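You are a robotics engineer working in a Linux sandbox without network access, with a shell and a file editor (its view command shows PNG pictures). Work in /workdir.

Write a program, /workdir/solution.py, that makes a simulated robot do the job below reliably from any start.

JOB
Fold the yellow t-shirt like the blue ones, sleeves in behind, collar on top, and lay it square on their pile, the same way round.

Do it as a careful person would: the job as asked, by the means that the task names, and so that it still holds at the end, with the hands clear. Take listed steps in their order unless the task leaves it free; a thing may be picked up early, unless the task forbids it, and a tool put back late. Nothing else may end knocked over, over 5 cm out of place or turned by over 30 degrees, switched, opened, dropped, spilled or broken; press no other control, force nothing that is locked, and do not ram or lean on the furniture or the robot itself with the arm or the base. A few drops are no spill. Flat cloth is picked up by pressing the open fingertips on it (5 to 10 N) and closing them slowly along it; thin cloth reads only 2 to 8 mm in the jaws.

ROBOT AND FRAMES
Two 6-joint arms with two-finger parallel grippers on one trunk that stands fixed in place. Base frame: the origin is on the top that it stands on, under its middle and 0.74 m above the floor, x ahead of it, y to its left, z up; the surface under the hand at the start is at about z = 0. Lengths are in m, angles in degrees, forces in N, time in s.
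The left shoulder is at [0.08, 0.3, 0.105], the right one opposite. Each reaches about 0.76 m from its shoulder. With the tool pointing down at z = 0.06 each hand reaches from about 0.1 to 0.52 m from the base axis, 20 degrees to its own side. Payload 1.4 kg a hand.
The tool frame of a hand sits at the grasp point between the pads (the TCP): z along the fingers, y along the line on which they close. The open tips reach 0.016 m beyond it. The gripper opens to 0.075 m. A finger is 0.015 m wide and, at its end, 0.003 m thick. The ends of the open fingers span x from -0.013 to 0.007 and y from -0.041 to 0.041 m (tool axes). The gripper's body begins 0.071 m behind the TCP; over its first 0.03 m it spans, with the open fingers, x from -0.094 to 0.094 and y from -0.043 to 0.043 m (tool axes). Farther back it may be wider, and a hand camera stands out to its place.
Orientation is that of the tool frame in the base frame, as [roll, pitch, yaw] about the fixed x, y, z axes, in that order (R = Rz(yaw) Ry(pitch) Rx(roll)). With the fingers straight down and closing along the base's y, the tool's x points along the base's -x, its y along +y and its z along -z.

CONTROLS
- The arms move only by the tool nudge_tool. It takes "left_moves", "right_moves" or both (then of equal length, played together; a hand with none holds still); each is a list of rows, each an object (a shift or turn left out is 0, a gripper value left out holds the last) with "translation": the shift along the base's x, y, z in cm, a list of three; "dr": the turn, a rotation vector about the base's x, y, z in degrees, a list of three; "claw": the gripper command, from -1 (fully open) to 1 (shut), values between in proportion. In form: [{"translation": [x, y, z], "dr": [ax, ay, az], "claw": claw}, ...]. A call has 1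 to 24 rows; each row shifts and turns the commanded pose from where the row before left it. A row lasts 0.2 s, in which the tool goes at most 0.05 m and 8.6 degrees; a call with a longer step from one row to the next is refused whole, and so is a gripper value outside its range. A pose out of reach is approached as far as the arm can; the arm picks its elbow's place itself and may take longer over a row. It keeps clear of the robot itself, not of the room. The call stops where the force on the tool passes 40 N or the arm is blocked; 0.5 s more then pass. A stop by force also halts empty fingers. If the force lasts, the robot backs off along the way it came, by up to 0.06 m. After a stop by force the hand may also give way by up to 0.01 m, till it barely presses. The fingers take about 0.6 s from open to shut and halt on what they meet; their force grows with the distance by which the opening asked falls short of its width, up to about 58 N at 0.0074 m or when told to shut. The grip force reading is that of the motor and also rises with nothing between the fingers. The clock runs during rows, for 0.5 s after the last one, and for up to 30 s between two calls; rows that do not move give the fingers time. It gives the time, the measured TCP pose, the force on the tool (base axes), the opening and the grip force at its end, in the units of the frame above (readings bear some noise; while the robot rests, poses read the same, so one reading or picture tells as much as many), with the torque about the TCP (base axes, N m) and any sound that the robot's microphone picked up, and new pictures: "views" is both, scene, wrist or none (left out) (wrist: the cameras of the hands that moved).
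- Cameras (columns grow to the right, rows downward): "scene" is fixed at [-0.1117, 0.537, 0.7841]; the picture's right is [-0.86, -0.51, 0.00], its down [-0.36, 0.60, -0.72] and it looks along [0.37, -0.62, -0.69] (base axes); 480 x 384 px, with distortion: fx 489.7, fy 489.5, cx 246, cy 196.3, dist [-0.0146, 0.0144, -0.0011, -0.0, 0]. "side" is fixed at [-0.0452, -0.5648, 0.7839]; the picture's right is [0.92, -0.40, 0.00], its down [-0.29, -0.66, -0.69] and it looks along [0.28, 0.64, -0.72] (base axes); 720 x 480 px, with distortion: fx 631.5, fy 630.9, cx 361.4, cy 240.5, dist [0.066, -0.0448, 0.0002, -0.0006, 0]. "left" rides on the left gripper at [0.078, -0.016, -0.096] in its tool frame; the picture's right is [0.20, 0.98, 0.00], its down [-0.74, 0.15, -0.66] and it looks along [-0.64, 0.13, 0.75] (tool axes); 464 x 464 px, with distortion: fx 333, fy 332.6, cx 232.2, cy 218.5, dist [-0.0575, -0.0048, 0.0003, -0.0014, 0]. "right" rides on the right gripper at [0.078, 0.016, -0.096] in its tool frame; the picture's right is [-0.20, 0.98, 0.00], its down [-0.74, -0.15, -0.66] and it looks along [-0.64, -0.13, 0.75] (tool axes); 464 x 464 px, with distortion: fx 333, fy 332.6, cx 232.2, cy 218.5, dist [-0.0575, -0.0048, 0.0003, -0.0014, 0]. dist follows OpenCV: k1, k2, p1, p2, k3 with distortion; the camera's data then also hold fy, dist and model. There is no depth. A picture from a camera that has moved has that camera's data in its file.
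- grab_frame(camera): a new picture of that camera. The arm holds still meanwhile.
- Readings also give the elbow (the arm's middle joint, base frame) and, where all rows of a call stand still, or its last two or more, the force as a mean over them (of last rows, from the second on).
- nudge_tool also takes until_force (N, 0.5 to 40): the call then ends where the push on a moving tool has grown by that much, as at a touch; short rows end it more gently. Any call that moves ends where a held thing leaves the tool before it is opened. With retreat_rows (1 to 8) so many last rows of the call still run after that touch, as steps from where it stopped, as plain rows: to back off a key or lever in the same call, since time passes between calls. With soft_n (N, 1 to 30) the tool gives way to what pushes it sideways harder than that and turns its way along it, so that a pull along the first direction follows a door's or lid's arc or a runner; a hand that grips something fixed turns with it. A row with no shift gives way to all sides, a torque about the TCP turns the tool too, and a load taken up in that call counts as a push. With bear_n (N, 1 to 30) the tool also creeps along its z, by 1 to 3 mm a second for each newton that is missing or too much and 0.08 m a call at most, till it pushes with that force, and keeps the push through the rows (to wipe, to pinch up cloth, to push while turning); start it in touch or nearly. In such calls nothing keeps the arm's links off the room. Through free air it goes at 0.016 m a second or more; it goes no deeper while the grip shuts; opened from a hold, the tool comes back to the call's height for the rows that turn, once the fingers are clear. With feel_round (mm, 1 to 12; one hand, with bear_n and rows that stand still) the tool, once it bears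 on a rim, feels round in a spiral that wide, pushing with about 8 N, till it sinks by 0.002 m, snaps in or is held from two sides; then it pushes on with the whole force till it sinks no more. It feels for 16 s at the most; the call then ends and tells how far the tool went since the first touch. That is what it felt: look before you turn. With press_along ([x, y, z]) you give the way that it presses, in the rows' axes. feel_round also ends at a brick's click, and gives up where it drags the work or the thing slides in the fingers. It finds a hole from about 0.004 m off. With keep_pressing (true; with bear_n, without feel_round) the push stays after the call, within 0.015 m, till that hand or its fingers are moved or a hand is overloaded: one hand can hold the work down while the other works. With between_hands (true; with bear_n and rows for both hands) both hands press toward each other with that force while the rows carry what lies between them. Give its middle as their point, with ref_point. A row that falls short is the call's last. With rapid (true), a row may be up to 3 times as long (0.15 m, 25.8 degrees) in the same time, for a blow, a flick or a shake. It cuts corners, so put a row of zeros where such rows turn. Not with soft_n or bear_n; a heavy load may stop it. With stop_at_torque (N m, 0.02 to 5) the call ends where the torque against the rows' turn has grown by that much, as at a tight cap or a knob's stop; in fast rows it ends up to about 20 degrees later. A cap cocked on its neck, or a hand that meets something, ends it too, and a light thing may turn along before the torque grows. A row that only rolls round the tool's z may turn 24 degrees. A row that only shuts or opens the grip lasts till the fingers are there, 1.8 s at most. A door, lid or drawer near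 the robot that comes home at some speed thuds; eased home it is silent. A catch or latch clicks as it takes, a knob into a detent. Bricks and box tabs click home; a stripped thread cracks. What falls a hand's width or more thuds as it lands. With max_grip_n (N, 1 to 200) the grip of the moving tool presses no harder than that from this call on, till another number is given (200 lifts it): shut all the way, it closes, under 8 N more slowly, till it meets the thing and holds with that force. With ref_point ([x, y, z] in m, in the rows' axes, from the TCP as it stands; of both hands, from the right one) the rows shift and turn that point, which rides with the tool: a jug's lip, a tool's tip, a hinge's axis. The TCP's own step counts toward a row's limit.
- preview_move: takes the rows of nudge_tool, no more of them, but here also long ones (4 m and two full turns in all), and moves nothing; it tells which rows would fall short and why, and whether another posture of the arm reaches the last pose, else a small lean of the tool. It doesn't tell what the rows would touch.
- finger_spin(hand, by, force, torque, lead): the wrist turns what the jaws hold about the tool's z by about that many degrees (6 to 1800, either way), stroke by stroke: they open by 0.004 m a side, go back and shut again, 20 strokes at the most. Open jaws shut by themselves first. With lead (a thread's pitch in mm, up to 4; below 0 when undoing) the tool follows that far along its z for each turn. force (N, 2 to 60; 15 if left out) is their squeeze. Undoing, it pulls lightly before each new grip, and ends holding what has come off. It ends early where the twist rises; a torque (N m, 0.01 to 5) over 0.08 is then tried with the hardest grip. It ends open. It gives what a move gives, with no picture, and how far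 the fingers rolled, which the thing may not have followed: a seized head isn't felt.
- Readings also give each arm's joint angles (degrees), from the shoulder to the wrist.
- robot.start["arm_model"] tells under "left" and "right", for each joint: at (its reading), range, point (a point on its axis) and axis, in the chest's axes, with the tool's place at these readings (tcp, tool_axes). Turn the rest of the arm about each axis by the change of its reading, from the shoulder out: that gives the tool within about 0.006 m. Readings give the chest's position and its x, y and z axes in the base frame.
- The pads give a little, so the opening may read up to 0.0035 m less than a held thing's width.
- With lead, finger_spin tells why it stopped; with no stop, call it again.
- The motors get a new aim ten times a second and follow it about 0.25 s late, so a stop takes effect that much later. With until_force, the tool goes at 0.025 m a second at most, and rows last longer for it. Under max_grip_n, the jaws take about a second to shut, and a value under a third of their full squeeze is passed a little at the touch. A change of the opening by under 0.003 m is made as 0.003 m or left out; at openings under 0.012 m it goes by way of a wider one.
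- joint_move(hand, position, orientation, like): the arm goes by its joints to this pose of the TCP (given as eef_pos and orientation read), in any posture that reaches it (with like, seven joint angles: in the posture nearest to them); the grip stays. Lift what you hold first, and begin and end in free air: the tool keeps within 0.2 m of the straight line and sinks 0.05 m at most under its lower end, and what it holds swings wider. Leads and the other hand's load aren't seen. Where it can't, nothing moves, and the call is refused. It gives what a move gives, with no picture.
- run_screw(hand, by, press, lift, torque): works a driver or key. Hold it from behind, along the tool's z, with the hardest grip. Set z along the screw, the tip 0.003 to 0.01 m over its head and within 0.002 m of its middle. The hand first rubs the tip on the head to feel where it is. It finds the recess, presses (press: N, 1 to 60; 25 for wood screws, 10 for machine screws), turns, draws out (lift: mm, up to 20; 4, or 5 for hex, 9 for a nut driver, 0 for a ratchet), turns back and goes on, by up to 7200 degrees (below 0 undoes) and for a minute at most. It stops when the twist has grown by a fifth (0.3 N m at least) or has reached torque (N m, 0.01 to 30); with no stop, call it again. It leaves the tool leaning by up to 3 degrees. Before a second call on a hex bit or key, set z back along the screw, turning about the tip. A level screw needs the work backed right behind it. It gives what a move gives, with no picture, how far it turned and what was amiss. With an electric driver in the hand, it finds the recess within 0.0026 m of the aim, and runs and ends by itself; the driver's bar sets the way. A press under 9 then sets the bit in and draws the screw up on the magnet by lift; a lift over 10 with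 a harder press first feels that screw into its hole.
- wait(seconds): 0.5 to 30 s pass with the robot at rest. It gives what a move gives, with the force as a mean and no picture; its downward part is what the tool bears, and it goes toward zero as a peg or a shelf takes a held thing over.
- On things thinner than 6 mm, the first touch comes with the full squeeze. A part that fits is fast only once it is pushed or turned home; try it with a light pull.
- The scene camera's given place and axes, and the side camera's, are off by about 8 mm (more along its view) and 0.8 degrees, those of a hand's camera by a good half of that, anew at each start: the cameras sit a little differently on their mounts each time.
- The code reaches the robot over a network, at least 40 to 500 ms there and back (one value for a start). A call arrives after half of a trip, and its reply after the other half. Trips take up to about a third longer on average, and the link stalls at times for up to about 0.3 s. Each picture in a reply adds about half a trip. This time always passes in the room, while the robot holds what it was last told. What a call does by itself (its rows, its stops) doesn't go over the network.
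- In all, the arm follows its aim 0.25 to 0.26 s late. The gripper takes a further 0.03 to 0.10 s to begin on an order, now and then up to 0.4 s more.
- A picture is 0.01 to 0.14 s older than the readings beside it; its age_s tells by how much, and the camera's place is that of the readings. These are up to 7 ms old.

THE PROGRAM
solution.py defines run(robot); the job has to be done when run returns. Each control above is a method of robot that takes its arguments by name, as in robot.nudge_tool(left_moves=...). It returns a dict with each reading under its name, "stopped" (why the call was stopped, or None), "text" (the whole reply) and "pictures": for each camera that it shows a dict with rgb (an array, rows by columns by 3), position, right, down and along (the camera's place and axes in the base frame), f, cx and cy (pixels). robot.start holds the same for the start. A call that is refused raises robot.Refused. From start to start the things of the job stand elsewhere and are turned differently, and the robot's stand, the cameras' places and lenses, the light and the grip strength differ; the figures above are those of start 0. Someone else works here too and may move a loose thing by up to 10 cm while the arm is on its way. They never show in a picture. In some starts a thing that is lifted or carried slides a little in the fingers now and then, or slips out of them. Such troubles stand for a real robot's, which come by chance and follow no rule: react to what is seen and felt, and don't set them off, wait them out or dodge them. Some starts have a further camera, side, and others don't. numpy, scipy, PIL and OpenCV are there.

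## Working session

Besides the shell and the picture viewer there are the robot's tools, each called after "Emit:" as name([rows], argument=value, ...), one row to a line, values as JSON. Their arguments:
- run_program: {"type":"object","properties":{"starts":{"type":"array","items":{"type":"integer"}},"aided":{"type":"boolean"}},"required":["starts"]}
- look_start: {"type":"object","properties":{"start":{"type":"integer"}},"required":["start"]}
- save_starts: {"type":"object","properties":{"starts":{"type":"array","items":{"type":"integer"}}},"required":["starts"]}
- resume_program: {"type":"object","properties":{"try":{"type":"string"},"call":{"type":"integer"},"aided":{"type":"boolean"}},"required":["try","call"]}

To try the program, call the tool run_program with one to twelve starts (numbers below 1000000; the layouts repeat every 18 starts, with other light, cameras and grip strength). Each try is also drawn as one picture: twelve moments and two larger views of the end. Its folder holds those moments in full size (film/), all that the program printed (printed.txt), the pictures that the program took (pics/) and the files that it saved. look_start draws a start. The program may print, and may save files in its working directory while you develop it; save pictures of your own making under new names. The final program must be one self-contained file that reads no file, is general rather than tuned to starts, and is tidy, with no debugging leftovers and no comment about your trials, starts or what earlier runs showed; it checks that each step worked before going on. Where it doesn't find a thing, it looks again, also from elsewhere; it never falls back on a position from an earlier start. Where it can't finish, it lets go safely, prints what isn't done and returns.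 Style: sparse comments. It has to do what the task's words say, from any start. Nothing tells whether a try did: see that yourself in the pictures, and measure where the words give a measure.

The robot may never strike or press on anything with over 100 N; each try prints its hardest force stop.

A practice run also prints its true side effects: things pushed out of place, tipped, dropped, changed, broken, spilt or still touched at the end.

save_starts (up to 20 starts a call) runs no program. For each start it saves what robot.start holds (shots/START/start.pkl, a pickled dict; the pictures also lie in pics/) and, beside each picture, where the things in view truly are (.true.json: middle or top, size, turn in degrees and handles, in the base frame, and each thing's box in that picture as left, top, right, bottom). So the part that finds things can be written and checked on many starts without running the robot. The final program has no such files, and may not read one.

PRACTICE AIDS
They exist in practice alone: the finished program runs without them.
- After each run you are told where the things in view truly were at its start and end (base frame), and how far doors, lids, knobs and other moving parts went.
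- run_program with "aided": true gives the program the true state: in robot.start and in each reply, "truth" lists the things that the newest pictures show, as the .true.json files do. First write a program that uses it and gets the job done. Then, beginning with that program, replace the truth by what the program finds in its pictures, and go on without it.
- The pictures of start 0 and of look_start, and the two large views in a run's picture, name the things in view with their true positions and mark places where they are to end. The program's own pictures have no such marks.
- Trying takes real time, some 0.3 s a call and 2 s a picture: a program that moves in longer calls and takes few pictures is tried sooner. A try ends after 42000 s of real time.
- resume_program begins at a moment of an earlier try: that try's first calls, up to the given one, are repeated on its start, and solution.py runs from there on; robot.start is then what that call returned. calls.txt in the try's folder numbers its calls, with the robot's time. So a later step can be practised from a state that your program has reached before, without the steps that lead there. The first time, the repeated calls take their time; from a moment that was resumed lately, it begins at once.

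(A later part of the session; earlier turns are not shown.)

```bash
cd /workdir; cat src/e_shirt.py; cat src/d_rig.py
```

```text
# The t-shirt. Its own coordinates run across from the middle and up from the hem.

HALF = np.array([(.143, 0), (.143, .215), (.185, .205), (.228, .285), (.125, .348), (.048, .383), (0, .372)])
OUTLINE = symmetric(HALF)
BODY = np.delete(OUTLINE, [2, 3, 9, 10], 0)
CENTRE = np.array([0, .19])
HEM_CORNER, CUFF, PRINT = HALF[0], HALF[3], np.array([0, .232])
POINTS = {(name, s): (HALF[i] * (s, 1), unit(inward) * (s, 1)) for s in (1, -1) for name, i, inward in (
    ('hem', 0, (-1, 1)), ('cuff', 3, (-7, -2)), ('shoulder', 4, (-1, -2)), ('neck', 5, (0, -1)))}
EDGES = [((('hem', s), ('cuff', s)), heading(-.25) * (s, 1)) for s in (1, -1)] + [((('hem', 1), ('hem', -1)), np.array([0, -1.]))]
SHEET = np.array([.33, 0])


def rim(mask):
    contours = cv2.findContours(mask.astype(np.uint8), cv2.RETR_EXTERNAL, cv2.CHAIN_APPROX_NONE)[0]
    return ORIGIN + CELL * max(contours, key=len)[:, 0, ::-1]


def mirrored(p, on, normal):
    return p - 2 * ((p - on) @ normal) * normal


IN_SHIRT, IN_BODY = (depth_in(fill(polygon - CENTRE + SHEET)) for polygon in (OUTLINE, BODY))
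STITCHES = np.vstack([along(OUTLINE, .03), OUTLINE]) - CENTRE
BULKS = GRID[::20, ::20][IN_SHIRT[::20, ::20] > 0] - SHEET
SURE = np.where(lookup(IN_BODY, STITCHES + SHEET) > -.015, 1, .5)


def cover(p, normal, offset):
    """How far inside the cloth from the other side of a fold a point of the t-shirt lies."""
    p = p - CENTRE
    return lookup(IN_SHIRT, p - 2 * (p @ normal - offset) * normal + SHEET)


def exposure(p, normal, offset):
    return .02 if abs((p - CENTRE) @ normal - offset) < .03 else -cover(p, normal, offset)


class Shape:
    """What the cameras show of the t-shirt from above, and how each point of its rim could be pinched."""

    def __init__(self, rig, views, height=None):
        maps = [Colours(v, height or rig.ground(GRID) + .005) for v in views]
        self.seen = sum(m.seen for m in maps)
        votes = sum((m.yellow > .22) & m.seen for m in maps)
        against = sum((m.yellow <= .22) & (m.light > 3.1) & m.seen for m in maps)
        mask = (votes > 0) & (against <= self.seen // 4) & morph(rig.table, cv2.MORPH_DILATE, .1)
        mask = largest(morph(morph(mask, cv2.MORPH_OPEN, .002), cv2.MORPH_CLOSE, .004))
        self.mask = ndimage.binary_fill_holes(mask)
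        self.points, self.depth = GRID[self.mask], depth_in(self.mask)
        self.area = len(self.points) * CELL ** 2
        self.hidden = (self.seen == 0) & (self.depth > -.01)
        reds = [GRID[morph((m.red > .5) & (m.light > 2.8) & m.seen & (self.depth > .004), cv2.MORPH_OPEN, .002)] for m in maps]
        reds = [red.mean(0) for red in reds if len(red) > max(25, .6 * max(map(len, reds)))]
        self.print = np.mean(reds, 0) if reds else None
        blue = (sum((m.blue > 0) & m.seen for m in maps) > .3 * self.seen) & (rig.pile.outside(GRID) > .02)
        self.printed = bool(reds) or morph(blue & (self.depth > .01), cv2.MORPH_OPEN, .002).sum() > 15
        plain = [m.seen & (self.depth > .012) & (m.yellow > .22) for m in maps]
        shading = sum(abs(blur(m.light, 1.5, k) - blur(m.light, 6, k)) * k for m, k in zip(maps, plain))
        self.wrinkles = shading.sum() / (np.sum(plain) + 1)
        if self.area:
            self.rim, self.middle = rim(self.mask), self.points.mean(0)
            soft = blur(self.mask, 10)
            self.bluntness = lookup(soft, self.rim)
            self.inward = unit(lookup(np.stack(np.gradient(soft), -1), self.rim))
            self.risk, self.deeper = .1 * rig.hazard(self.rim, self.inward), 0.

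    def shun(self, places):
        for p in places:
            self.risk += .03 * (dist(self.rim, p) < .025)

    def grasp(self, cost, bias=0.):
        """The pinch at the point of the rim that costs least."""
        i = (cost + self.risk).argmin()
        inward = unit(self.inward[i] + bias)
        return Grasp(self.rim[i] + self.deeper * inward, inward)

    def grasp_tip(self, near, out, within=.04, bias=0.):
        """The pinch near a place at the point that stands out farthest in a direction."""
        return self.grasp(2 * hinge(dist(self.rim, near) - within) - (self.rim - near) @ out, bias)

    def grasp_pair(self, frame, apart, deeper=0., wider=0.):
        """Two pinches side by side on the edge on which the frame stands, the left one first."""
        u, v = frame.own(self.points).T
        return [Grasp(frame((x, v[abs(u - x) < .008].min(initial=.03) + self.deeper + deeper)), frame.v, wider=wider)
                for x in np.array([-.5, .5]) * (apart - .5 * self.deeper)]


class Lie:
    """The t-shirt's outline, shrunk by wrinkles and with at most one fold, fitted to a shape."""

    def __init__(self, shape, anchors=()):
        self.shape, rng = shape, np.random.default_rng(0)
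        self.edge = shape.rim[np.linspace(0, len(shape.rim) - 1, 56).astype(int)]
        self.anchors = list(anchors) + [(PRINT, shape.print)] * (shape.print is not None)
        turns = np.radians(range(0, 360, 12))
        X = np.array([(0, 0, a, b, d, .97, .97) for a, b, d in product(turns, turns, (0, .03, .06, .09, .12, .16))]
                     + [(0, 0, a, 0, .3, s, s) for a in turns for s in (.88, .97)])
        seeds = []
        for x in X[np.argsort(self.misfit(X, .03))[:600]]:
            if all(abs(wrap(x[2] - x[3] - s[2] + s[3])) > .4 or abs(x[4] - s[4]) > .05 for s in seeds):
                seeds.append(x)
        X = np.array(seeds[:24])
        for spread in .88 ** np.arange(28):
            trials = X[:, None] + spread * rng.normal(size=(len(X), 60, 7)) * (.012, .012, .12, .15, .018, .025, .025)
            trials[:, 0] = X
            trials[..., 3:5] *= np.where(trials[..., 4:5] < 0, -1, 1)
            cost = self.misfit(trials, .015 + .015 * spread)
            X = trials[np.arange(len(X)), cost.argmin(1)][np.argsort(cost.min(1))[:max(4, int(34 * spread))]]
        self.error = self.misfit(X[0], .015)
        self.origin, self.turn, self.normal, self.offset, self.size = (a[0] for a in self.unpack(X[0]))
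        self.flap = ((BULKS * self.size) @ self.normal > self.offset).mean()
        self.unfolded = self.flap < .12
        self.offset = .3 if self.unfolded else self.offset
        self.known = self.error < .012 + .5 * np.clip(shape.area - .06, 0, .009) and shape.area > .056
        v = heading(self.turn + np.pi / 2)
        self.frame = upright(self.origin - v * CENTRE[1] * self.size[1], v)

    def unpack(self, X):
        X = X[..., None, :]
        normal, offset, turn, size = heading(X[..., 3]), X[..., 4], X[..., 2] - X[..., 3], X[..., 5:]
        beyond = dot(BULKS, normal) - offset
        alone = 1 - .5 * (lookup(IN_SHIRT, BULKS - 2 * beyond[..., None] * normal + SHEET) > 0)
        middle = ((BULKS - 2 * hinge(beyond)[..., None] * normal) * alone[..., None]).sum(-2) / alone.sum(-1)[..., None]
        return self.shape.middle + X[..., :2] - rotated(middle[..., None, :], turn), turn, normal, offset, size

    def misfit(self, X, scale):
        origin, turn, normal, offset, size = self.unpack(X)

        def laid(p):
            p = p * size
            return origin + rotated(p - 2 * hinge(dot(p, normal) - offset)[..., None] * normal, turn)

        def loss(e):
            return np.log1p((e / scale) ** 2).mean(-1)

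        p = rotated(self.edge - origin, -turn)
        room = offset - dot(p, normal)
        both = p / size + SHEET, (p + 2 * room[..., None] * normal) / size + SHEET
        shirt, body = (np.minimum(room, np.maximum(*(lookup(f, q) for q in both))) for f in (IN_SHIRT, IN_BODY))
        total = loss(np.maximum(hinge(-shirt) + .5 * hinge(shirt), body)) + loss(.11 * (size[..., 0, :] - 1))
        total += loss(hinge(-lookup(self.shape.depth, laid(STITCHES))) * SURE)
        if self.anchors:
            own, places = np.moveaxis(self.anchors, 1, 0)
            total += .15 * np.minimum(*(loss(hinge(dist(laid(own * (s, 1) - CENTRE), places) - .03)) for s in (1, -1)))
        return scale * np.sqrt(total)

    def place(self, p):
        p = (p - CENTRE) * self.size
        return self.origin + rotated(p - 2 * hinge(p @ self.normal - self.offset)[..., None] * self.normal, self.turn)

    def lack(self, name):
        """Under 1 if the cloth reaches nearly as far out at a hem corner or cuff as it would lying flat."""
        place = self.origin + self.frame.direction(POINTS[name][0] - CENTRE)
        return -lookup(self.shape.depth, place) / {'hem': .03, 'cuff': .055}[name[0]]

    def roughness(self):
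        """Under 1 if the t-shirt lies flat enough to be folded."""
        return max(self.error / .0085, self.flap / .07, self.shape.wrinkles / .038, (.118 - self.shape.area) / .009,
                   (1 - self.size.min()) / .06, *map(self.lack, product(('hem', 'cuff'), (1, -1))))

    def face(self):
        """1 if the main part lies front up, -1 if front down, 0 if that can't be told."""
        beyond = (PRINT - CENTRE) @ self.normal - self.offset
        if abs(beyond) < .03 or not self.shape.printed and cover(PRINT, self.normal, self.offset) > -.015:
            return 0
        return (1 if self.shape.printed else -1) * (1 if beyond < 0 else -1)

    def grasp(self, name, trust=None):
        """A grasp at a named point, the point of the t-shirt that it holds and the doubt of that; None if not free."""
        own, inward = POINTS[name]
        place = self.place(own)
        grasp = self.shape.grasp_tip(place, unit(place - self.place(own + .01 * inward)))
        off, held = dist(grasp.edge, place), own + BITE * inward
        if off > (.095 if trust else .06) or exposure(own + .015 * inward, self.normal, self.offset) < .01:
            return None
        slip = rotated(grasp.held - self.place(held), -self.turn)
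        if (held - CENTRE) @ self.normal > self.offset:
            slip = mirrored(slip, 0, self.normal)
        slip = slip - inward * min(slip @ inward, 0)
        return grasp, held + (trust or (.9 if self.unfolded else .5)) * slip, (300 if self.unfolded else 100) * hinge(off - .015)


class Box:
    """The rectangle that folded cloth fills, with a frame on the middle of the edge opposite the collar."""

    def __init__(self, shape, way):
        self.shape = shape
        self.middle, self.way, self.size = fit_box(shape.points, way)
        self.frame = upright(self.middle - self.way * self.size[1] / 2, self.way)
        self.filled = shape.area / self.size.prod()
        self.jut = (abs(upright(self.middle, self.way).own(shape.rim)) - self.size / 2).max()
        u, v = self.frame.own(shape.points).T
        rows = [u[abs(v - y) < .005] for y in np.arange(.025, self.size[1] - .045, .01)]
        self.sides = np.array([(-row.min(initial=0), row.max(initial=0)) for row in rows] or [(0, 0)])
        self.crooked = np.ptp(self.sides, axis=0).max()

    def roughness(self, size):
        """Under 1 if the cloth fills a rectangle of about this size with nothing sticking out."""
        return max(*abs(self.size - size) / .024, (1 - self.filled) / .11, self.jut / .015)

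    def unevenness(self):
        """Under 1 if the cloth lies in a straight strip with both its sides folded in."""
        return max(abs(self.size[0] - .16) / .018, abs(self.size[1] - STRIP) / .03, self.crooked / .022)

    def off_centre(self):
        """How far the print lies from the middle line, if it shows below the collar."""
        if self.shape.print is None:
            return np.inf
        u, v = self.frame.own(self.shape.print)
        return abs(u) if v < .1 else np.inf


# The robot. Postures are kept as true joint angles; the calibrated errors are taken off when commanding.

OPEN, READY, SHUT = -1., -.2, 1.
BITE = .025
# Ways of letting go: the fingers' lean, their opening, and how far they then move out and up.
SWEEP, SHORT_SWEEP, WITHDRAW = (0, READY, .04, .002), (0, .1, .035, .004), (.55, .25, .035, .02)


class Grasp:
    """A pinch at the cloth's edge, with one finger outside it and one on it. Given a level, it presses no deeper."""

    def __init__(self, edge, inward, level=None, creep=.005, wider=0.):
        self.edge, self.inward, self.level = edge, inward, level
        self.slack, self.thickness, self.claw = 0., .0008, READY - wider / .0375
        self.opened, self.pinched, self.held = (edge + (t + wider / 2) * inward for t in (.009, .009 + creep, BITE))


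def rows_between(Q):
    """Shifts and turns of both hands from each posture to the next."""
    poses = [forward(h, Q[:, 6 * i:6 * i + 6]) for i, h in enumerate(HANDS)]
    return (np.array([np.diff(p, axis=0) for p, _, _ in poses]),
            np.array([Rot.from_matrix(R[1:] @ R[:-1].transpose(0, 2, 1)).as_rotvec(degrees=True) for _, R, _ in poses]))


def moves(Q, claws):
    return {h + '_moves': [dict(translation=(100 * d).tolist(), dr=w.tolist(), claw=float(np.clip(c, -1, 1)))
                           for d, w, c in zip(*rows)] for h, *rows in zip(HANDS, *rows_between(Q), np.transpose(claws))}


class Rig:
    def __init__(self, robot):
        self.robot, self.reply = robot, robot.start
        self.errors = {h: np.zeros(15) for h in HANDS}
        self.claws = np.full(2, OPEN)
        self.pile, self.marks, self.adrift, self.margin = None, None, False, MARGIN
        self.sync()
        self.lookouts = [self.overhead_postures(h) for h in HANDS]

    def offsets(self):
        return np.concatenate([JOINT_DOUBT * self.errors[h][:6] for h in HANDS])

    def readings(self):
        return np.concatenate([np.delete(self.reply[h + '_joint angles'], 2) for h in HANDS])

    def sync(self):
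        self.commanded = self.readings()

    def posture(self):
        return self.commanded + self.offsets()

    def shift(self, h):
        return .004 * self.errors[h][6:9]

    def ground(self, p, spread=0.):
        """Height of what lies within `spread` of the places p, with a soft edge."""
        if self.pile is None:
            return 0 * p[..., 0]
        return Pile.HEIGHT * np.clip((spread - self.pile.outside(p)) / (.003 + .6 * spread) + .5, 0, 1)

    def skim(self, p):
        """The place p, raised where open fingers would brush the pile."""
        return at(p, max(p[2], (Pile.HEIGHT + .018) * np.clip((.06 - self.pile.outside(p)) / .012, 0, 1)))

    def hazard(self, edge, inward):
        """From 0 to 1 as the fingers of a pinch come near the pile's side or near other things."""
        room = np.array([self.pile.outside(edge + t * inward) for t in (-.014, .01, .031)])
        astride = np.minimum(hinge(.036 - room.min(0)), hinge(room.max(0) + .028)) / .012
        return np.maximum(astride.clip(0, 1), lookup(self.clutter, edge))

    def play(self, steps, views='none'):
        """Runs steps of (posture, claws, metres a row, least rows). False if the robot stopped on the way."""
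        Q, claws = [self.commanded], [self.claws]
        for goal, grip, pace, count in steps:
            while True:
                part = np.linspace(Q[-1], goal - self.offsets(), count + 1)
                shifts, turns = rows_between(part)
                if dist(shifts, 0).max() <= pace and dist(turns, 0).max() <= 8.5:
                    break
                count += 1
            Q += list(part[1:])
            claws += list(np.linspace(claws[-1], claws[-1] if grip is None else grip, count + 1)[1:])
        for first in range(0, len(Q) - 1, 24):
            last = min(first + 24, len(Q) - 1)
            self.reply = self.robot.nudge_tool(views=views if last == len(Q) - 1 else 'none',
                                               **moves(np.array(Q[first:last + 1]), claws[first + 1:last + 1]))
            self.commanded, self.claws = Q[last], claws[last]
            short = 'out of reach' in self.reply['text']
            if short or self.reply['stopped']:
                self.margin = min(self.margin + .003 * short, .021)
                self.sync()
                self.adrift = True
                return False
        return True

    def route(self, goal, claws=None):
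        return [(q, claws, .049, 1) for q in transit(self, self.posture(), goal)]

    def pose_for_pictures(self, goal):
        return self.play(self.route(goal, [OPEN, OPEN]) + [(goal, None, .01, 2)], views='wrist')

    def let_go(self):
        """Opens both hands and lifts them clear."""
        self.play([(self.posture(), [OPEN, OPEN], .02, 1)])
        for wider in (.008, .016, .03):
            q = self.posture()
            keys = {h: np.array([key(at(p, max(p[2], .12)))]) for h, p in zip(HANDS, tips(q))}
            if self.play([(refine(self, q[None], keys, (q, None), wider=wider)[0][0], None, .025, 1)]):
                break

    def reset(self):
        """After a stop the commanded pose is in doubt, so it is set anew."""
        for i, h in enumerate(HANDS):
            q = self.commanded[6 * i:6 * i + 6]
            p, R, _ = forward(h, q)
            try:
                self.reply = self.robot.joint_move(hand=h, position=p.tolist(), like=np.insert(q, 2, 0).tolist(),
                                                   orientation=Rot.from_matrix(R).as_euler('xyz', True).tolist())
            except self.robot.Refused:
                continue
        self.adrift = False

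    def stops(self, h, grasp, path, release):
        """Place, jaw direction, kind of key and lean of one hand, from above its pinch to above its release."""
        z = press = grasp.level
        if z is None:
            z = self.ground(grasp.held)
            press = z - np.clip(.05 * dist(grasp.edge, foot(h)[:2]), .01, .02)
        a, b, (lean, _, out, up) = grasp.opened, grasp.pinched, release
        *way, (last, inward) = [(self.skim(p), jaws) for p, jaws in path]
        away = self.skim(last - at(out * inward, -up))
        pinch = [(at(a, z + .09), LOOSE), (at(a, z + .028), PINCH), (at(a, press + .004), PINCH), (at(b, press), PINCH),
                 (at(b, z + .022), LOOSE)]
        parting = [(last, RELEASE), (last - at(.004 * inward), RELEASE), (away, LOOSE), (away + .09 * UP, LOOSE)]
        stops = ([(p, grasp.inward, kind) for p, kind in pinch] + [(*stop, LOOSE) for stop in way]
                 + [(p, inward, kind) for p, kind in parting])
        return [(*stop, at(lean * inward) * (i > len(stops) - 6)) for i, stop in enumerate(stops)]

    def plan(self, grasps, path, release):
        """Postures for pinching the cloth, taking it along the path and letting go. None if the arms can't."""
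        if any(g.level is None and self.hazard(g.edge, g.inward) >= 1 for g in grasps.values()):
            return None
        stops = {h: self.stops(h, g, [stop[h] for stop in path], release) for h, g in grasps.items()}
        places = np.array([[stop[0] - self.shift(h) for stop in stops[h]] for h in stops])
        close = len(grasps) == 2 and dist(*places[:, 3]) < .18
        towards, weights = close * unit(places[::-1] - places), SIDE_BY_SIDE if close else APART
        places[:, 5:] -= .004 * towards[:, 5:]
        keys = {h: [key(p, jaws, weights[kind], lean + .3 * d - UP)
                    for (_, jaws, kind, lean), p, d in zip(stops[h], places[i], towards[i])] for i, h in enumerate(stops)}
        Q, keys, cost = solve(self, keys, np.arange(5, 4 + len(path)), close)
        keys = np.array([keys[h] for h in grasps])
        p, R = map(np.array, zip(*(forward(h, q)[:2] for h, q in zip(HANDS, np.split(Q, 2, 1)) if h in grasps)))
        got, wanted, twist = aimed(p, R, keys), keys[..., :3], angle(R[..., 1]) - angle(keys[..., 3:5])
        twist = abs(wrap(twist - twist[:, 3:4]))
        miss, strain = dist(got, wanted).max(0), abs(dist(got[0], got[-1]) - dist(wanted[0], wanted[-1]))[5:-2]
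        faults = (miss[[2, 3, -4]].max() / .007, miss.max() / .04, strain.max() / (.012 if close else .025),
                  abs(R[:, 3, 2, 1]).max() / .13, leaning(R[:, 3]).max() / .63, abs(np.diff(Q, axis=0)).max() / 60,
                  1.1 - 100 * clearance(self, between(Q)), twist.max() / 2, close * twist[:, -4].max() / .8)
        log('plan', {h: (g.edge, np.degrees(angle(g.inward)).round().item()) for h, g in grasps.items()}, 'cost %.0f' % cost, 'faults', np.round(faults, 2), 'at', miss.argmax(), 'OK' if max(faults) < 1 else 'NO')
        return Q if max(faults) < 1 else None

    def handle(self, grasps, Q, release, pace, turn_back):
        """Carries out a plan. Gives the hands that kept their hold to the end, or None if a pinch caught nothing."""
        hands, ready = tuple(grasps), [grasps[h].claw if h in grasps else OPEN for h in HANDS]
        shut, opened = ([c if h in hands else OPEN for h in HANDS] for c in (SHUT, release[1]))
        pinched = (self.play(self.route(Q[0], ready) + [(Q[1], None, .04, 1)])
                   and self.play([(Q[2], None, .015, 1), (Q[3], shut, .01, 5), (Q[3] + .05 * (Q[4] - Q[3]), None, .01, 2),
                                  (Q[4], None, .02, 1)]))
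        if not pinched or self.holding(grasps) != hands:
            log('MISSED')
            self.let_go()
            return None
        way = [(q, None, pace, 1) for q in Q[5:-4]] + [(Q[-4], None, .02, 2)]
        parting = [(Q[-3], opened, .01, 3), (Q[-2], None, .014, 1), (Q[-1], None, .04, 1)]
        if self.play(way):
            self.margin = MARGIN
            if not self.play(parting):
                self.let_go()
            return hands
        log('LOST')
        kept = self.holding(grasps)
        done = dist(tips(Q[5:-3]), tips(self.posture())).sum(-1).argmin()
        self.claws = np.where([h in kept for h in HANDS], SHUT, OPEN)
        back = [(q, None, pace, 1) for q in Q[done + 4:3:-1]]
        if not self.play(back if turn_back else way[done + 1:] + parting) or turn_back:
            self.let_go()
        return kept if kept != hands else ()

    def holding(self, grasps):
        return tuple(h for h, g in grasps.items() if g.thickness < self.reply[h + '_opening'] < .02)

    def view(self, name):
        if name not in self.reply['pictures']:
            self.reply = self.robot.grab_frame(camera=name)
        view = View(name, self.reply)
        view.eye, view.axes = view.corrected(np.zeros(6), self.errors[name])
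        if self.marks:
            register(view, self.marks, self.errors[name])
        return view

    def overhead_postures(self, h):
        """Postures in which the hand's camera looks down from high up, with that camera's place and axes."""
        Q = np.array([(a, b, c, 80, d, e) for a, (b, c), d, e in product(
            range(-50, 61, 10), ((-38, 86), (-26, 82), (-12, 76), (3, 66), (17, 50)), range(42, 139, 8),
            (-108, -75, 75, 108))])
        view = View(h, self.robot.start)
        p0, R0, _ = forward(h, view.joints)
        p, R, joints = forward(h, Q)
        eyes, axes = p + R @ ((view.eye - p0) @ R0), view.axes @ R0 @ R.transpose(0, 2, 1)
        parts = balls(h, p, R, joints)
        good = (eyes[:, 2] > .42) & (axes[:, 2, 2] < -.8) & (gaps_to_body(parts).min(-1) > .03)
        return Q[good], eyes[good], axes[good], parts[good], view

    def best_lookout(self, points, earlier):
        """The pair of overhead postures that adds most to what has been seen of the points."""
        ranked, now = [], self.posture().reshape(2, 6)
        counts = sum(lookup(v.overhead()[1], points) for v in earlier) + np.zeros(len(points))
        for (Q, eyes, axes, parts, view), q in zip(self.lookouts, now):
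            d = at(points) - eyes[:, None]
            X = d @ axes.transpose(0, 2, 1)
            uv = (X[..., :2] / X[..., 2:].clip(.05) * view.lens[0] + view.lens[2:]).astype(int).clip(0, 463)
            free = np.pad(cv2.erode(view.open, np.ones((21, 21), np.uint8))[10:-10, 10:-10], 10)
            shown = free[uv[..., 1], uv[..., 0]] * (-unit(d)[..., 2])
            effort = abs(Q - q).max(-1) / 5000 + sum(hinge(.1 - dist(eyes, v.eye)) for v in earlier)
            top = np.argsort(effort - (shown / (1 + counts)).mean(-1))[:90]
            ranked.append((Q[top], shown[top], parts[top], effort[top]))
        (Qa, a, parts_a, effort_a), (Qb, b, parts_b, effort_b) = ranked
        worth = (1 - np.exp(-1.5 * (counts + a[:, None] + b))).mean(-1) - effort_a[:, None] - effort_b
        worth -= gaps_between(parts_a[:, None], parts_b).min(-1) < .05
        i, j = np.unravel_index(worth.argmax(), worth.shape)
        return np.r_[Qa[i], Qb[j]]

    def look(self, region, earlier=()):
        """Two pictures from above that show as much as they can of the region."""
        stride = max(1, int(np.sqrt(region.sum() / 500)))
        points = GRID[::stride, ::stride][region[::stride, ::stride]]
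        for _ in range(3):
            if self.pose_for_pictures(self.best_lookout(points, earlier)):
                break
        views = [self.view(h) for h in HANDS]
        if self.adrift:
            self.reset()
        return views

    def survey(self):
        """Calibrates the arms and cameras, and finds the table and the pile."""
        views = [View(name, self.robot.start) for name in self.robot.start['pictures']]
        region = (dist(GRID, (.25, 0)) < .45) & (GRID[..., 0] > .06) & (GRID[..., 0] < .62)
        above = self.look(region)
        above += self.look(region, above)
        for y, jaws in ((.17, (1, .3)), (.2, (-.7, 1))):
            keys = {h: [key((.27, y * s, .2), (jaws[0], jaws[1] * s), lean=(0, .35 * s, -1))] for h, s in SIDE.items()}
            self.pose_for_pictures(solve(self, keys)[0][0])
            views += [self.view(h) for h in HANDS]
        self.errors = calibrate(views + above)
        self.marks = [np.concatenate(part) for part in zip(*map(landmarks, above))]
        self.table = table_top(views + above)
        self.clutter = morph(clutter(views + above), cv2.MORPH_DILATE, .03)
        for tries in range(4):
            pile = Pile(above, self.table)
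            log('PILE score %.2f shown %.2f' % (pile.score, pile.shown), pile.middle, pile.way)
            if pile.score > .38 - .05 * tries and pile.shown > .95 - .08 * tries:
                self.pile = pile
                return above
            above += self.look(morph(pile.mask, cv2.MORPH_DILATE, .12) if pile.mask.any() else self.table, above)
        raise Unfinished('the pile of blue t-shirts was not found')
```

```bash
cd /workdir; cat src/b_plan.py; cat dev/x7.py dev/common.py dev/devlog.py
```

```text
# Motion planning. A move is a list of key poses for both hands, solved together in joint space.

PARKED = np.array([-25, -35, 100, 60, 90, 0.])
MARGIN = .011
# Weights on the fingertips' place, on the jaws' being level, on their direction and on the fingers' lean; then a pinch's mark.
LOOSE, RELEASE, PINCH = range(3)
APART = np.array([(200, 2, 2, 1, 0), (1e3, 15, 4, 2, 0), (1e3, 50, 4, 2, 1)])
SIDE_BY_SIDE = np.array([(300, 2, 3, 2, 0), (1e3, 1, 9, 3, 0), (1e3, 50, 8, 3, 1)])
PAIR = .126


def key(tip=None, jaws=None, weights=APART[LOOSE], lean=-UP, floor=-1., give=1e3):
    """Fingertip place, closing direction and finger direction wanted of a hand, with their weights."""
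    weights = weights * (tip is not None) * (1, 1, jaws is not None, 1, 1)
    return np.r_[UP if tip is None else tip, (1, 0) if jaws is None else unit(jaws), unit(lean), weights, floor, 1 / give]


def idle():
    return key(floor=.14, give=25)


def hinge(x):
    return np.maximum(x, 0)


def leaning(R):
    return np.arccos(np.clip(-R[..., 2, 2], -1, 1))


def aimed(p, R, k):
    """The fingertips' place; a twisted pinch catches the cloth to one side of it."""
    y, jaws = R[..., :2, 1], k[..., 3:5]
    return p + R @ TIP + at(.014 * (k[..., 12] * dot(y, jaws) * dot(y, across(jaws)))[..., None] * across(jaws))


def aligned(R, k):
    return dot(R[..., :2, 1], k[..., 3:5])


def facing(h, q, keys):
    """The keys, with the sign of the weight on the jaws' direction telling which way round the postures have them."""
    keys = keys.copy()
    keys[:, 10] *= 1 if keys[:, 10] @ aligned(forward(h, q)[1], keys) >= 0 else -1
    return keys


def aim_errors(q, R, k):
    y = R[..., 1]
    turned = np.stack([k[..., 9] * y[..., 2], k[..., 10] * dot(y[..., :2], across(k[..., 3:5])),
                       k[..., 12] * 30 * hinge(leaning(R) - .42), hinge(50 - q[..., 2]) / 10], -1)
    return np.concatenate([turned, k[..., 11:12] * (R[..., 2] - k[..., 5:8]), hinge(8 - slack(q))], -1)


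def arm_errors(h, q, k, ground):
    p, R, joints = forward(h, q)
    tip, bulk, radii = aimed(p, R, k), balls(h, p, R, joints)[..., 4:ARM + 3, :], RADII[4:ARM + 3]
    low, way = ground(bulk[..., :2], radii + .01) + radii + .016 - bulk[..., 2], np.sign(k[..., 10])
    errors = [k[..., 8:9] * (tip - k[..., :3]), aim_errors(q, R, k), 200 * hinge(k[..., 13:14] - tip[..., 2:]),
              (q - PARKED) * k[..., 14:], 300 * hinge(low), 25 * hinge(.4 * abs(way) - way * aligned(R, k))[..., None],
              300 * hinge(.04 - dot(joints[..., 3, :] - foot(h), unit(joints[..., 0, :] - foot(h))))[..., None]]
    return np.concatenate(errors, -1)


def own_gaps(rig, Q):
    """The robot's gaps to itself: the lesser of the true ones and of those that it reckons from its readings."""
    a, b = map(body, HANDS, np.split(np.array([Q, Q - rig.offsets()]), 2, -1))
    soft = [MARGIN + (gaps_to_arm(*pair) - .028) / 4 for pair in ((a, b), (b, a))]
    return np.concatenate([gaps_to_body(a), gaps_to_body(b), gaps_between(a, b), *soft], -1).min(0)


def clearance(rig, Q):
    return min(own_gaps(rig, Q).min(), slack(np.reshape([Q, Q - rig.offsets()], (-1, 6))).min() / 200)


def refine(rig, Q, keys, ends=(None, None), stride=35, wider=0., stations=(0,)):
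    """Levenberg-Marquardt on all key poses at once. Q is keys by 12 joint angles; gaps are also kept at stations between."""
    n = len(Q)
    steps = np.diff(np.eye(n + 2), axis=0)[(ends[0] is None):n + 1 - (ends[1] is None)] / stride
    pads = [np.zeros(12) if e is None else e for e in ends]
    blend = np.vstack([((1 - t) * np.eye(n) + t * np.eye(n, k=1))[:n - (t > 0)] for t in stations])
    keys = {h: np.vstack([facing(h, q, keys[h])] + [key()] * (len(blend) - n)) for h, q in zip(HANDS, np.split(Q, 2, 1))}

    def errors(Q):
        arms = [arm_errors(h, q, keys[h], rig.ground) for h, q in zip(HANDS, np.split(Q, 2, -1))]
        return np.concatenate([*arms, 400 * hinge(rig.margin + wider - own_gaps(rig, Q))], -1)

    def jerks(Q):
        return steps @ np.vstack([pads[0], Q, pads[1]])

    def total(Q):
        return (errors(blend @ Q) ** 2).sum() + (jerks(Q) ** 2).sum()

    smooth = np.kron(steps[:, 1:-1].T @ steps[:, 1:-1], np.eye(12))
    cost, damping = total(Q), .01
    for _ in range(25):
        e = errors(blend @ Q + np.vstack([np.zeros(12), .02 * np.eye(12)])[:, None])
        J = (e[1:] - e[0]).transpose(1, 0, 2) / .02
        blocks = np.tensordot(blend[:, :, None] * blend[:, None], J @ J.transpose(0, 2, 1), (0, 0))
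        H = smooth + blocks.transpose(0, 2, 1, 3).reshape(12 * n, -1)
        slope = (blend.T @ np.einsum('nij,nj->ni', J, e[0]) + steps[:, 1:-1].T @ jerks(Q)).ravel()
        for _ in range(7):
            trial = Q - np.linalg.solve(H + damping * np.eye(12 * n), slope).reshape(n, 12)
            gain = cost - total(trial)
            if gain > 0:
                Q, cost, damping = trial, cost - gain, damping / 4
                break
            damping *= 5
        if gain < .002 * cost and damping < .01 or gain <= 0:
            break
    return Q, cost


def tool_axes(jaws, tilt, lean=0., towards=None):
    """Fingers down and closing along the azimuth `jaws`, tilted about that line, then leant towards a heading."""
    y = at(heading(jaws))
    z = np.sin(tilt)[..., None] * np.cross(y, UP) - np.cos(tilt)[..., None] * UP
    R = np.stack([np.cross(y, z), np.broadcast_to(y, z.shape), z], -1)
    return R if towards is None else Rot.from_rotvec(lean[:, None] * np.cross(towards, UP)).as_matrix() @ R


def guesses(h, keys, twist):
    """Rough joint paths for one hand, one for each way round of the jaws."""
    keys = [np.r_[k[:3], heading(angle(k[3:5]) + twist), k[5:]] for k in keys]
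    turn, tilt, lean = np.radians(list(product(range(-90, 91, 30), range(-50, 81, 10), range(0, 81, 16)))).T
    found = []
    for flip in (0, np.pi):
        path, total = [], 0
        for k in keys:
            if not k[8]:
                path.append(PARKED)
                continue
            out = unit(at(k[:2] - foot(h)[:2]))
            R = tool_axes((angle(k[3:5]) if k[10] else angle(out) + np.pi / 2) + flip + turn, tilt, lean, out)
            q = inverse(h, k[:3] - R @ TIP, R)
            step = abs(q - path[-1]) if path else 35 * turn[:, None]
            cost = (aim_errors(q, R, k) ** 2).sum(-1) + ((step / 35) ** 2 + (hinge(step - 60) / 4) ** 2).sum(-1)
            path.append(q[cost.argmin()])
            total += cost.min()
        found.append((total, np.clip(path, LOW, HIGH)))
    return [path for total, path in found if total < min(f[0] for f in found) + 60]


def solve(rig, keys, fine=(), close=False):
    """Postures for the keys of one hand or both, and those keys, with one more halfway to each that `fine` lists."""
    n = len(next(iter(keys.values())))
    for ks in keys.values():
        for a, b in zip(ks, ks[1:]):
            b[3:5] *= 1 if a[3:5] @ b[3:5] >= 0 else -1
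    stride = 15 if close else 30
    starts = [np.hstack(pair) for twist in (0, .5, -.5) for pair in product(
        *(guesses(h, keys[h], twist) if h in keys else [np.tile(PARKED, (n, 1))] for h in HANDS))]
    keys = {h: np.array(keys.get(h, [idle()] * n)) for h in HANDS}
    found = sorted((refine(rig, Q, keys, stride=stride) for Q in starts), key=lambda f: f[1])[:4]
    if len(fine):
        keys = {h: halved(k, fine) for h, k in keys.items()}
        found = [refine(rig, halved(Q, fine), keys, stride=.7 * stride) for Q, _ in found]
        if tightness(rig, min(found, key=lambda f: f[1])[0]):
            found += [refine(rig, Q, keys, stride=.7 * stride, stations=(0, 1 / 3, 2 / 3)) for Q, _ in found if tightness(rig, Q)]
    Q, cost = min(found, key=lambda f: f[1] + 4e4 * tightness(rig, f[0]))
    return Q, keys, cost


def tightness(rig, Q):
    return hinge(.004 - clearance(rig, between(Q)))


def halved(rows, fine):
    return np.insert(rows, fine, (rows[fine - 1] + rows[fine]) / 2, 0)


def between(Q):
    return np.linspace(Q, Q[np.r_[1:len(Q), -1]], 6, endpoint=False)


def tips(Q):
    poses = [forward(h, Q[..., 6 * i:6 * i + 6]) for i, h in enumerate(HANDS)]
    return np.stack([p + R @ TIP for p, R, _ in poses], -2)


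def transit(rig, start, end):
    """A clear joint path between two postures in free air."""
    n = int(abs(end - start).max() / 14) + 3
    t = np.linspace(0, 1, n + 2)[1:-1, None]
    heights = np.minimum(tips(start)[:, 2], tips(end)[:, 2])
    keys = {h: np.array([key(floor=min(z, .14))] * n) for h, z in zip(HANDS, heights)}
    found = []
    for detours in ((0, 0), (.5, .5), (.8, 0), (0, .8)):
        bulge = np.repeat(detours, 6) * np.sin(np.pi * t)
        Q = (start + (end - start) * t) * (1 - bulge) + np.tile(PARKED, 2) * bulge
        Q, cost = refine(rig, Q, keys, (start, end), 20, .007)
        lack = hinge(min(.007, clearance(rig, np.array([start, end]))) - clearance(rig, between(np.vstack([start, Q, end]))))
        found.append((cost + 4e4 * lack, Q))
        if lack < .001:
            break
    return np.vstack([min(found, key=lambda f: f[0])[1], end])


def reach_table():
    """How awkward a level pinch is, by distance from the arm's foot and by the jaws' angle to that line."""
    r, jaws, tilt = np.meshgrid(np.arange(0, 1, .01), np.radians(np.arange(0, 181, 10)),
                                np.radians(np.arange(-28, 37, 4)), indexing='ij')
    cost = 99.
    for turn, flip in product((0, -.3, .3, -.6, .6), (0, np.pi)):
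        R = tool_axes(jaws + turn + flip, tilt)
        q = inverse('left', at(foot('left')[:2] + r[..., None] * (1, 0)) - R @ TIP, R)
        awkward = (tilt / .65) ** 2 + 4 * turn ** 2 + hinge(8 - slack(q).min(-1)) / 2
        awkward[:26] += (hinge(MARGIN - gaps_to_body(body('left', q[:26])).min(-1)) / .006) ** 2
        cost = np.minimum(cost, awkward.min(-1))
    r = r[..., 0]
    return cost + (hinge(.2 - r) / .06) ** 2 + (hinge(r - .57) / .025) ** 2


REACH = reach_table()


def reach_cost(h, p, jaws=None):
    out = p - foot(h)[:2]
    turn = 90 + 0 * p[..., 0] if jaws is None else np.degrees(angle(jaws) - angle(out)) % 180
    cost = REACH[np.round(dist(out, 0) * 100).astype(int).clip(0, 99), np.round(turn / 10).astype(int)]
    cramped = hinge(.165 - dist(p, 0)) / .018, hinge(.08 - p[..., 0]) / .025, hinge(.065 - gap_to_bases(at(p))) / .01
    return cost + sum(c ** 2 for c in cramped)


def crossing_cost(left, right):
    """Grows as the arms, reaching for these two places, come in each other's way."""
    def gap(p, a, b):
        return dist(p, a + (b - a) * np.clip(dot(p - a, b - a) / (dot(b - a, b - a) + 1e-9), 0, 1)[..., None])

    a, b = foot('left')[:2], foot('right')[:2]
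    cost = 50 * ((angle(left - a) < angle(right - a)) & (angle(right - b) > angle(left - b)))
    for p, arm in ((left, (b, right)), (right, (a, left))):
        apart = gap(p, *arm)
        cost = cost + np.maximum(hinge(np.clip(.75 * dist(left, right), .08, .16) - apart) / .015,
                                 hinge(.126 + .44 * hinge(dist(*arm) - .43) - apart) / .036) ** 2
    return cost


def holding_cost(hands, places, jaws):
    """Cost of holding one or two places with these hands."""
    cost = sum(reach_cost(*part) for part in zip(hands, places, jaws))
    return cost + (crossing_cost(*(places[hands.index(h)] for h in HANDS)) if len(hands) == 2 else 0)


def choices(count):
    return [HANDS, HANDS[::-1]] if count == 2 else [(h,) for h in HANDS]


def easiest(*stations):
    """Least cost of taking the same hands through stations of (places, jaws)."""
    return np.minimum(*(sum(holding_cost(hands, *s) for s in stations) for hands in choices(len(stations[0][0]))))


def wrist_turn(h, start, jaws, end, turn):
    """Cost of the wrist's roll for turning the jaws by an angle on the way between two places."""
    bearings = [angle(p - foot(h)[:2]) for p in (start, end)]
    first, roll = wrap(angle(jaws) - bearings[0] + np.pi / 2, np.pi), turn - wrap(bearings[1] - bearings[0])
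    most = np.min([np.maximum(abs(first + a), abs(first + a + roll)) for a in (-np.pi, 0, np.pi)], 0)
    return (hinge(most - 1.8) / .1) ** 2


PAIR_PLACES = np.stack(np.meshgrid(np.arange(.08, .63, .02), np.arange(-.44, .45, .02), indexing='ij'), -1)


@lru_cache
def pair_table():
    """How awkward two pinches side by side are, by the way that the pair faces and by its middle."""
    twist, tilt, flip = np.radians(list(product(range(-36, 37, 12), (-42, -30, -20, -10, 0, 10, 20, 30, 42), (0, 180)))).T
    ranks, table = np.unique(np.geomspace(1, 3000, 60).astype(int)) - 1, np.full((24, *PAIR_PLACES.shape[:2]), 99.)
    for i in range(10):
        way = heading(np.radians(15 * i))
        k, R = key(UP, way, SIDE_BY_SIDE[PINCH] * (1, 1, .5, 1, 1)), tool_axes(angle(way) + twist + flip, tilt)
        poses = {h: at(s * PAIR / 2 * across(way)) - aimed(0, R, k) for h, s in SIDE.items()}
        a, b = (balls(h, poses[h], R, np.zeros((len(R), 5, 3)))[:, :ARM] for h in HANDS)
        m, n = np.nonzero([gaps(one, RADII[:ARM], b, RADII[:ARM]).min(-1) > MARGIN - .002 for one in a])
        for j, row in enumerate(at(PAIR_PLACES)[:, :, None]):
            costs, bodies, axes = [], [], np.broadcast_to(R, (len(row), *R.shape))
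            for h in HANDS:
                q = inverse(h, row + poses[h], R)
                cost, parts = (aim_errors(q, axes, k) ** 2).sum(-1) + hinge(36 - q[..., 2]) ** 2, body(h, q)
                cost[cost < 99] += (hinge(MARGIN - gaps_to_body(parts[cost < 99]).min(-1)) / .002) ** 2
                costs.append(cost)
                bodies.append(parts)
            cost = costs[0][:, m] + costs[1][:, n]
            live = np.nonzero(cost.min(1) < 99)[0][:, None]
            best = np.argsort(cost[live[:, 0]])[:, ranks]
            gap = gaps_between(bodies[0][live, m[best]], bodies[1][live, n[best]]).min(-1)
            table[i, j, live[:, 0]] = (cost[live, best] + (hinge(MARGIN - gap) / .002) ** 2).min(-1).clip(0, 99)
        table[-i] = table[i, :, ::-1]
    return np.pad(table, ((0, 1), (0, 0), (0, 0)), 'wrap')


def pair_cost(middle, way):
    """Cost of holding side by side, with the left hand on the left as seen along `way`."""
    index = [np.degrees(angle(way)) % 360 / 15, *np.moveaxis((middle - PAIR_PLACES[0, 0]) / .02, -1, 0)]
    index = np.array(np.broadcast_arrays(*index))
    return ndimage.map_coordinates(pair_table(), index.reshape(3, -1), order=1, cval=99).reshape(index.shape[1:])


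CAP = 130 * 60
STRICT = 1.25
VARIANT = dict(half=(WITHDRAW, SHORT_SWEEP)[START // 18 % 2], span=.022, drag=.03, lift=.09)


def timed(perform):
    def call(job, *a, **kw):
        if time.time() - T0 > CAP + 1800 * getattr(job, 'folding', 0):
            raise Unfinished('time')
        return perform(job, *a, **kw)
    return call


def marked(f, value):
    def call(job, *a):
        job.folding = value
        return f(job, *a)
    return call


def alternating(f):
    def call(job, *a):
        job.sides = getattr(job, 'sides', START) + 1
        VARIANT.update(lift=(.07, .14)[job.sides % 2])
        return f(job, *a)
    return call


def again(f):
    def call(job):
        f(job)
        log('ON PILE OK')
        print('neat at', job.moves)
        if time.time() - T0 < CAP - 3000 and 'f_start' not in os.getcwd():
            raise Untidy('practice')
    return call


Job.perform, Job.fold_in_half, Job.spread = timed(Job.perform), marked(Job.fold_in_half, 1), marked(Job.spread, 0)
Job.draw_out, Job.inspect = alternating(Job.draw_out), again(Job.inspect)


def run(robot):
    guarded(Job(Spy(robot)).work)


def report(job, box, *more):
    pile = job.rig.pile
    log('PACKET', pile.frame.own(box.middle), box.size, 'turn %.0f filled %.2f jut %.3f crooked %.3f wrinkles %.0f' % (np.degrees(wrap(angle(box.way) - angle(pile.way))), box.filled, box.jut, box.crooked, 1000 * job.shape.wrinkles),
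        'rough %.2f' % box.roughness(PACKET), *more, 'print', job.shape.print is not None and box.frame.own(job.shape.print))


def note(job, views, shape):
    job.count = getattr(job, 'count', -1) + 1
    t = true_shirt(job.rig)
    log('NOTE', job.count, 'views', len(views), 'hidden', shape.hidden.sum(), 'cpu %.0f' % time.process_time(), t and (t['lies_open'], t['top_z']))
    dump('step%d' % job.count, job.rig, views, anchors=job.anchors, released=job.released, centre=shape.middle, clutter=np.packbits(job.rig.clutter), all=job.rig.reply.get('truth'),
         grasps=job.grasps and {h: (g.edge, g.inward) for h, g in job.grasps.items()})


def restored(robot, run, n, height=None):
    def views_of(d):
        V = []
        for x in d['views']:
            v = View.__new__(View); v.__dict__.update(x); v.rgb = cv2.imdecode(x['rgb'], 1); v.open = np.unpackbits(x['open'])[:v.rgb[..., 0].size].reshape(v.rgb.shape[:2]); V.append(v)
        return V
    folder = '/workdir/runs/%s_start%d/' % (run, START)
    d = pickle.load(open(folder + 'step%d.pkl' % n, 'rb'))
    job = Job(Spy(robot)); rig = job.rig; V = views_of(d)
    log('resumed off by', abs(rig.commanded - d['commanded']).max())
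    rig.errors, rig.commanded = d['errors'], d['commanded']
    rig.table, rig.clutter = (np.unpackbits(d[k])[:GRID[..., 0].size].reshape(GRID.shape[:2]) > 0 for k in ('table', 'clutter'))
    rig.pile = Pile.__new__(Pile); rig.pile.middle, rig.pile.way = d['pile'][:2]; rig.pile.frame = upright(*d['pile'][:2])
    rig.marks = [np.concatenate(part) for part in zip(*map(landmarks, V[:2] + views_of(pickle.load(open(folder + 'step0.pkl', 'rb')))[:4]))]
    job.room, job.released, job.anchors = Room(rig), d['released'], d['anchors']
    job.shape = Shape(rig, V, height); job.place = job.shape.middle
    note(job, V, job.shape)
    return job


def guarded(f, *a):
    try:
        f(*a)
        print('done')
    except (Unfinished, Untidy) as why:
        print(why)
    except Exception:
        import traceback
        log(traceback.format_exc())
        print(traceback.format_exc()[-300:])


import os, pickle, time
LOG = open('log.txt', 'w', buffering=1)
START = int(os.getcwd().split('start')[-1].split('_')[0]) if 'start' in os.getcwd() else 0
np.set_printoptions(suppress=True, linewidth=190, precision=3)
T0 = time.time()


def log(*a):
    print(*a, file=LOG)


def true_shirt(rig):
    return next((t for t in rig.reply.get('truth', []) if 'yellow' in t['name']), None)


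def dump(name, rig, views, **more):
    vs = [dict(v.__dict__, rgb=cv2.imencode('.png', v.rgb)[1], open=np.packbits(v.open)) for v in views]
    pickle.dump(dict(views=vs, truth=true_shirt(rig), errors=rig.errors, table=np.packbits(rig.table), commanded=rig.commanded,
                     pile=rig.pile and (rig.pile.middle, rig.pile.way), **more), open(name + '.pkl', 'wb'))


class Spy:
    def __init__(s, robot):
        s.robot, s.start, s.Refused = robot, robot.start, robot.Refused

    def __getattr__(s, name):
        def call(**kw):
            t = time.time()
            if name == 'nudge_tool' and kw.get('views') == 'none' and any(r['claw'] > -.5 for h in HANDS for r in kw.get(h + '_moves', [])[-1:]) and 'f_start' not in os.getcwd():
                kw['views'] = 'both'
            r = getattr(s.robot, name)(**kw)
            if name == 'preview_move' and 'every' not in r['text']:
                log('  PREVIEW', r['text'][:230])
            if name == 'joint_move':
                log('  JOINT MOVE', np.array(kw['position']), r[kw['hand'] + '_eef_pos'], r['clock'])
            if name == 'nudge_tool':
                log('  %4.0f +%3.0fs t=%.1f n=%d' % (t - T0, time.time() - t, r['clock'], len(kw.get('left_moves') or kw.get('right_moves'))),
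                    *['%s %s F%s op %.4f %.0f' % (h[0], np.array(r[h + '_eef_pos']), np.round(r[h + '_wrist_force']).astype(int), r[h + '_opening'], r[h + '_grip_force']) for h in HANDS],
                    r['stopped'] or '', *[l[:200] for l in r['text'].split('\n') if 'reach' in l or 'sound' in l])
            return r
        return call
```

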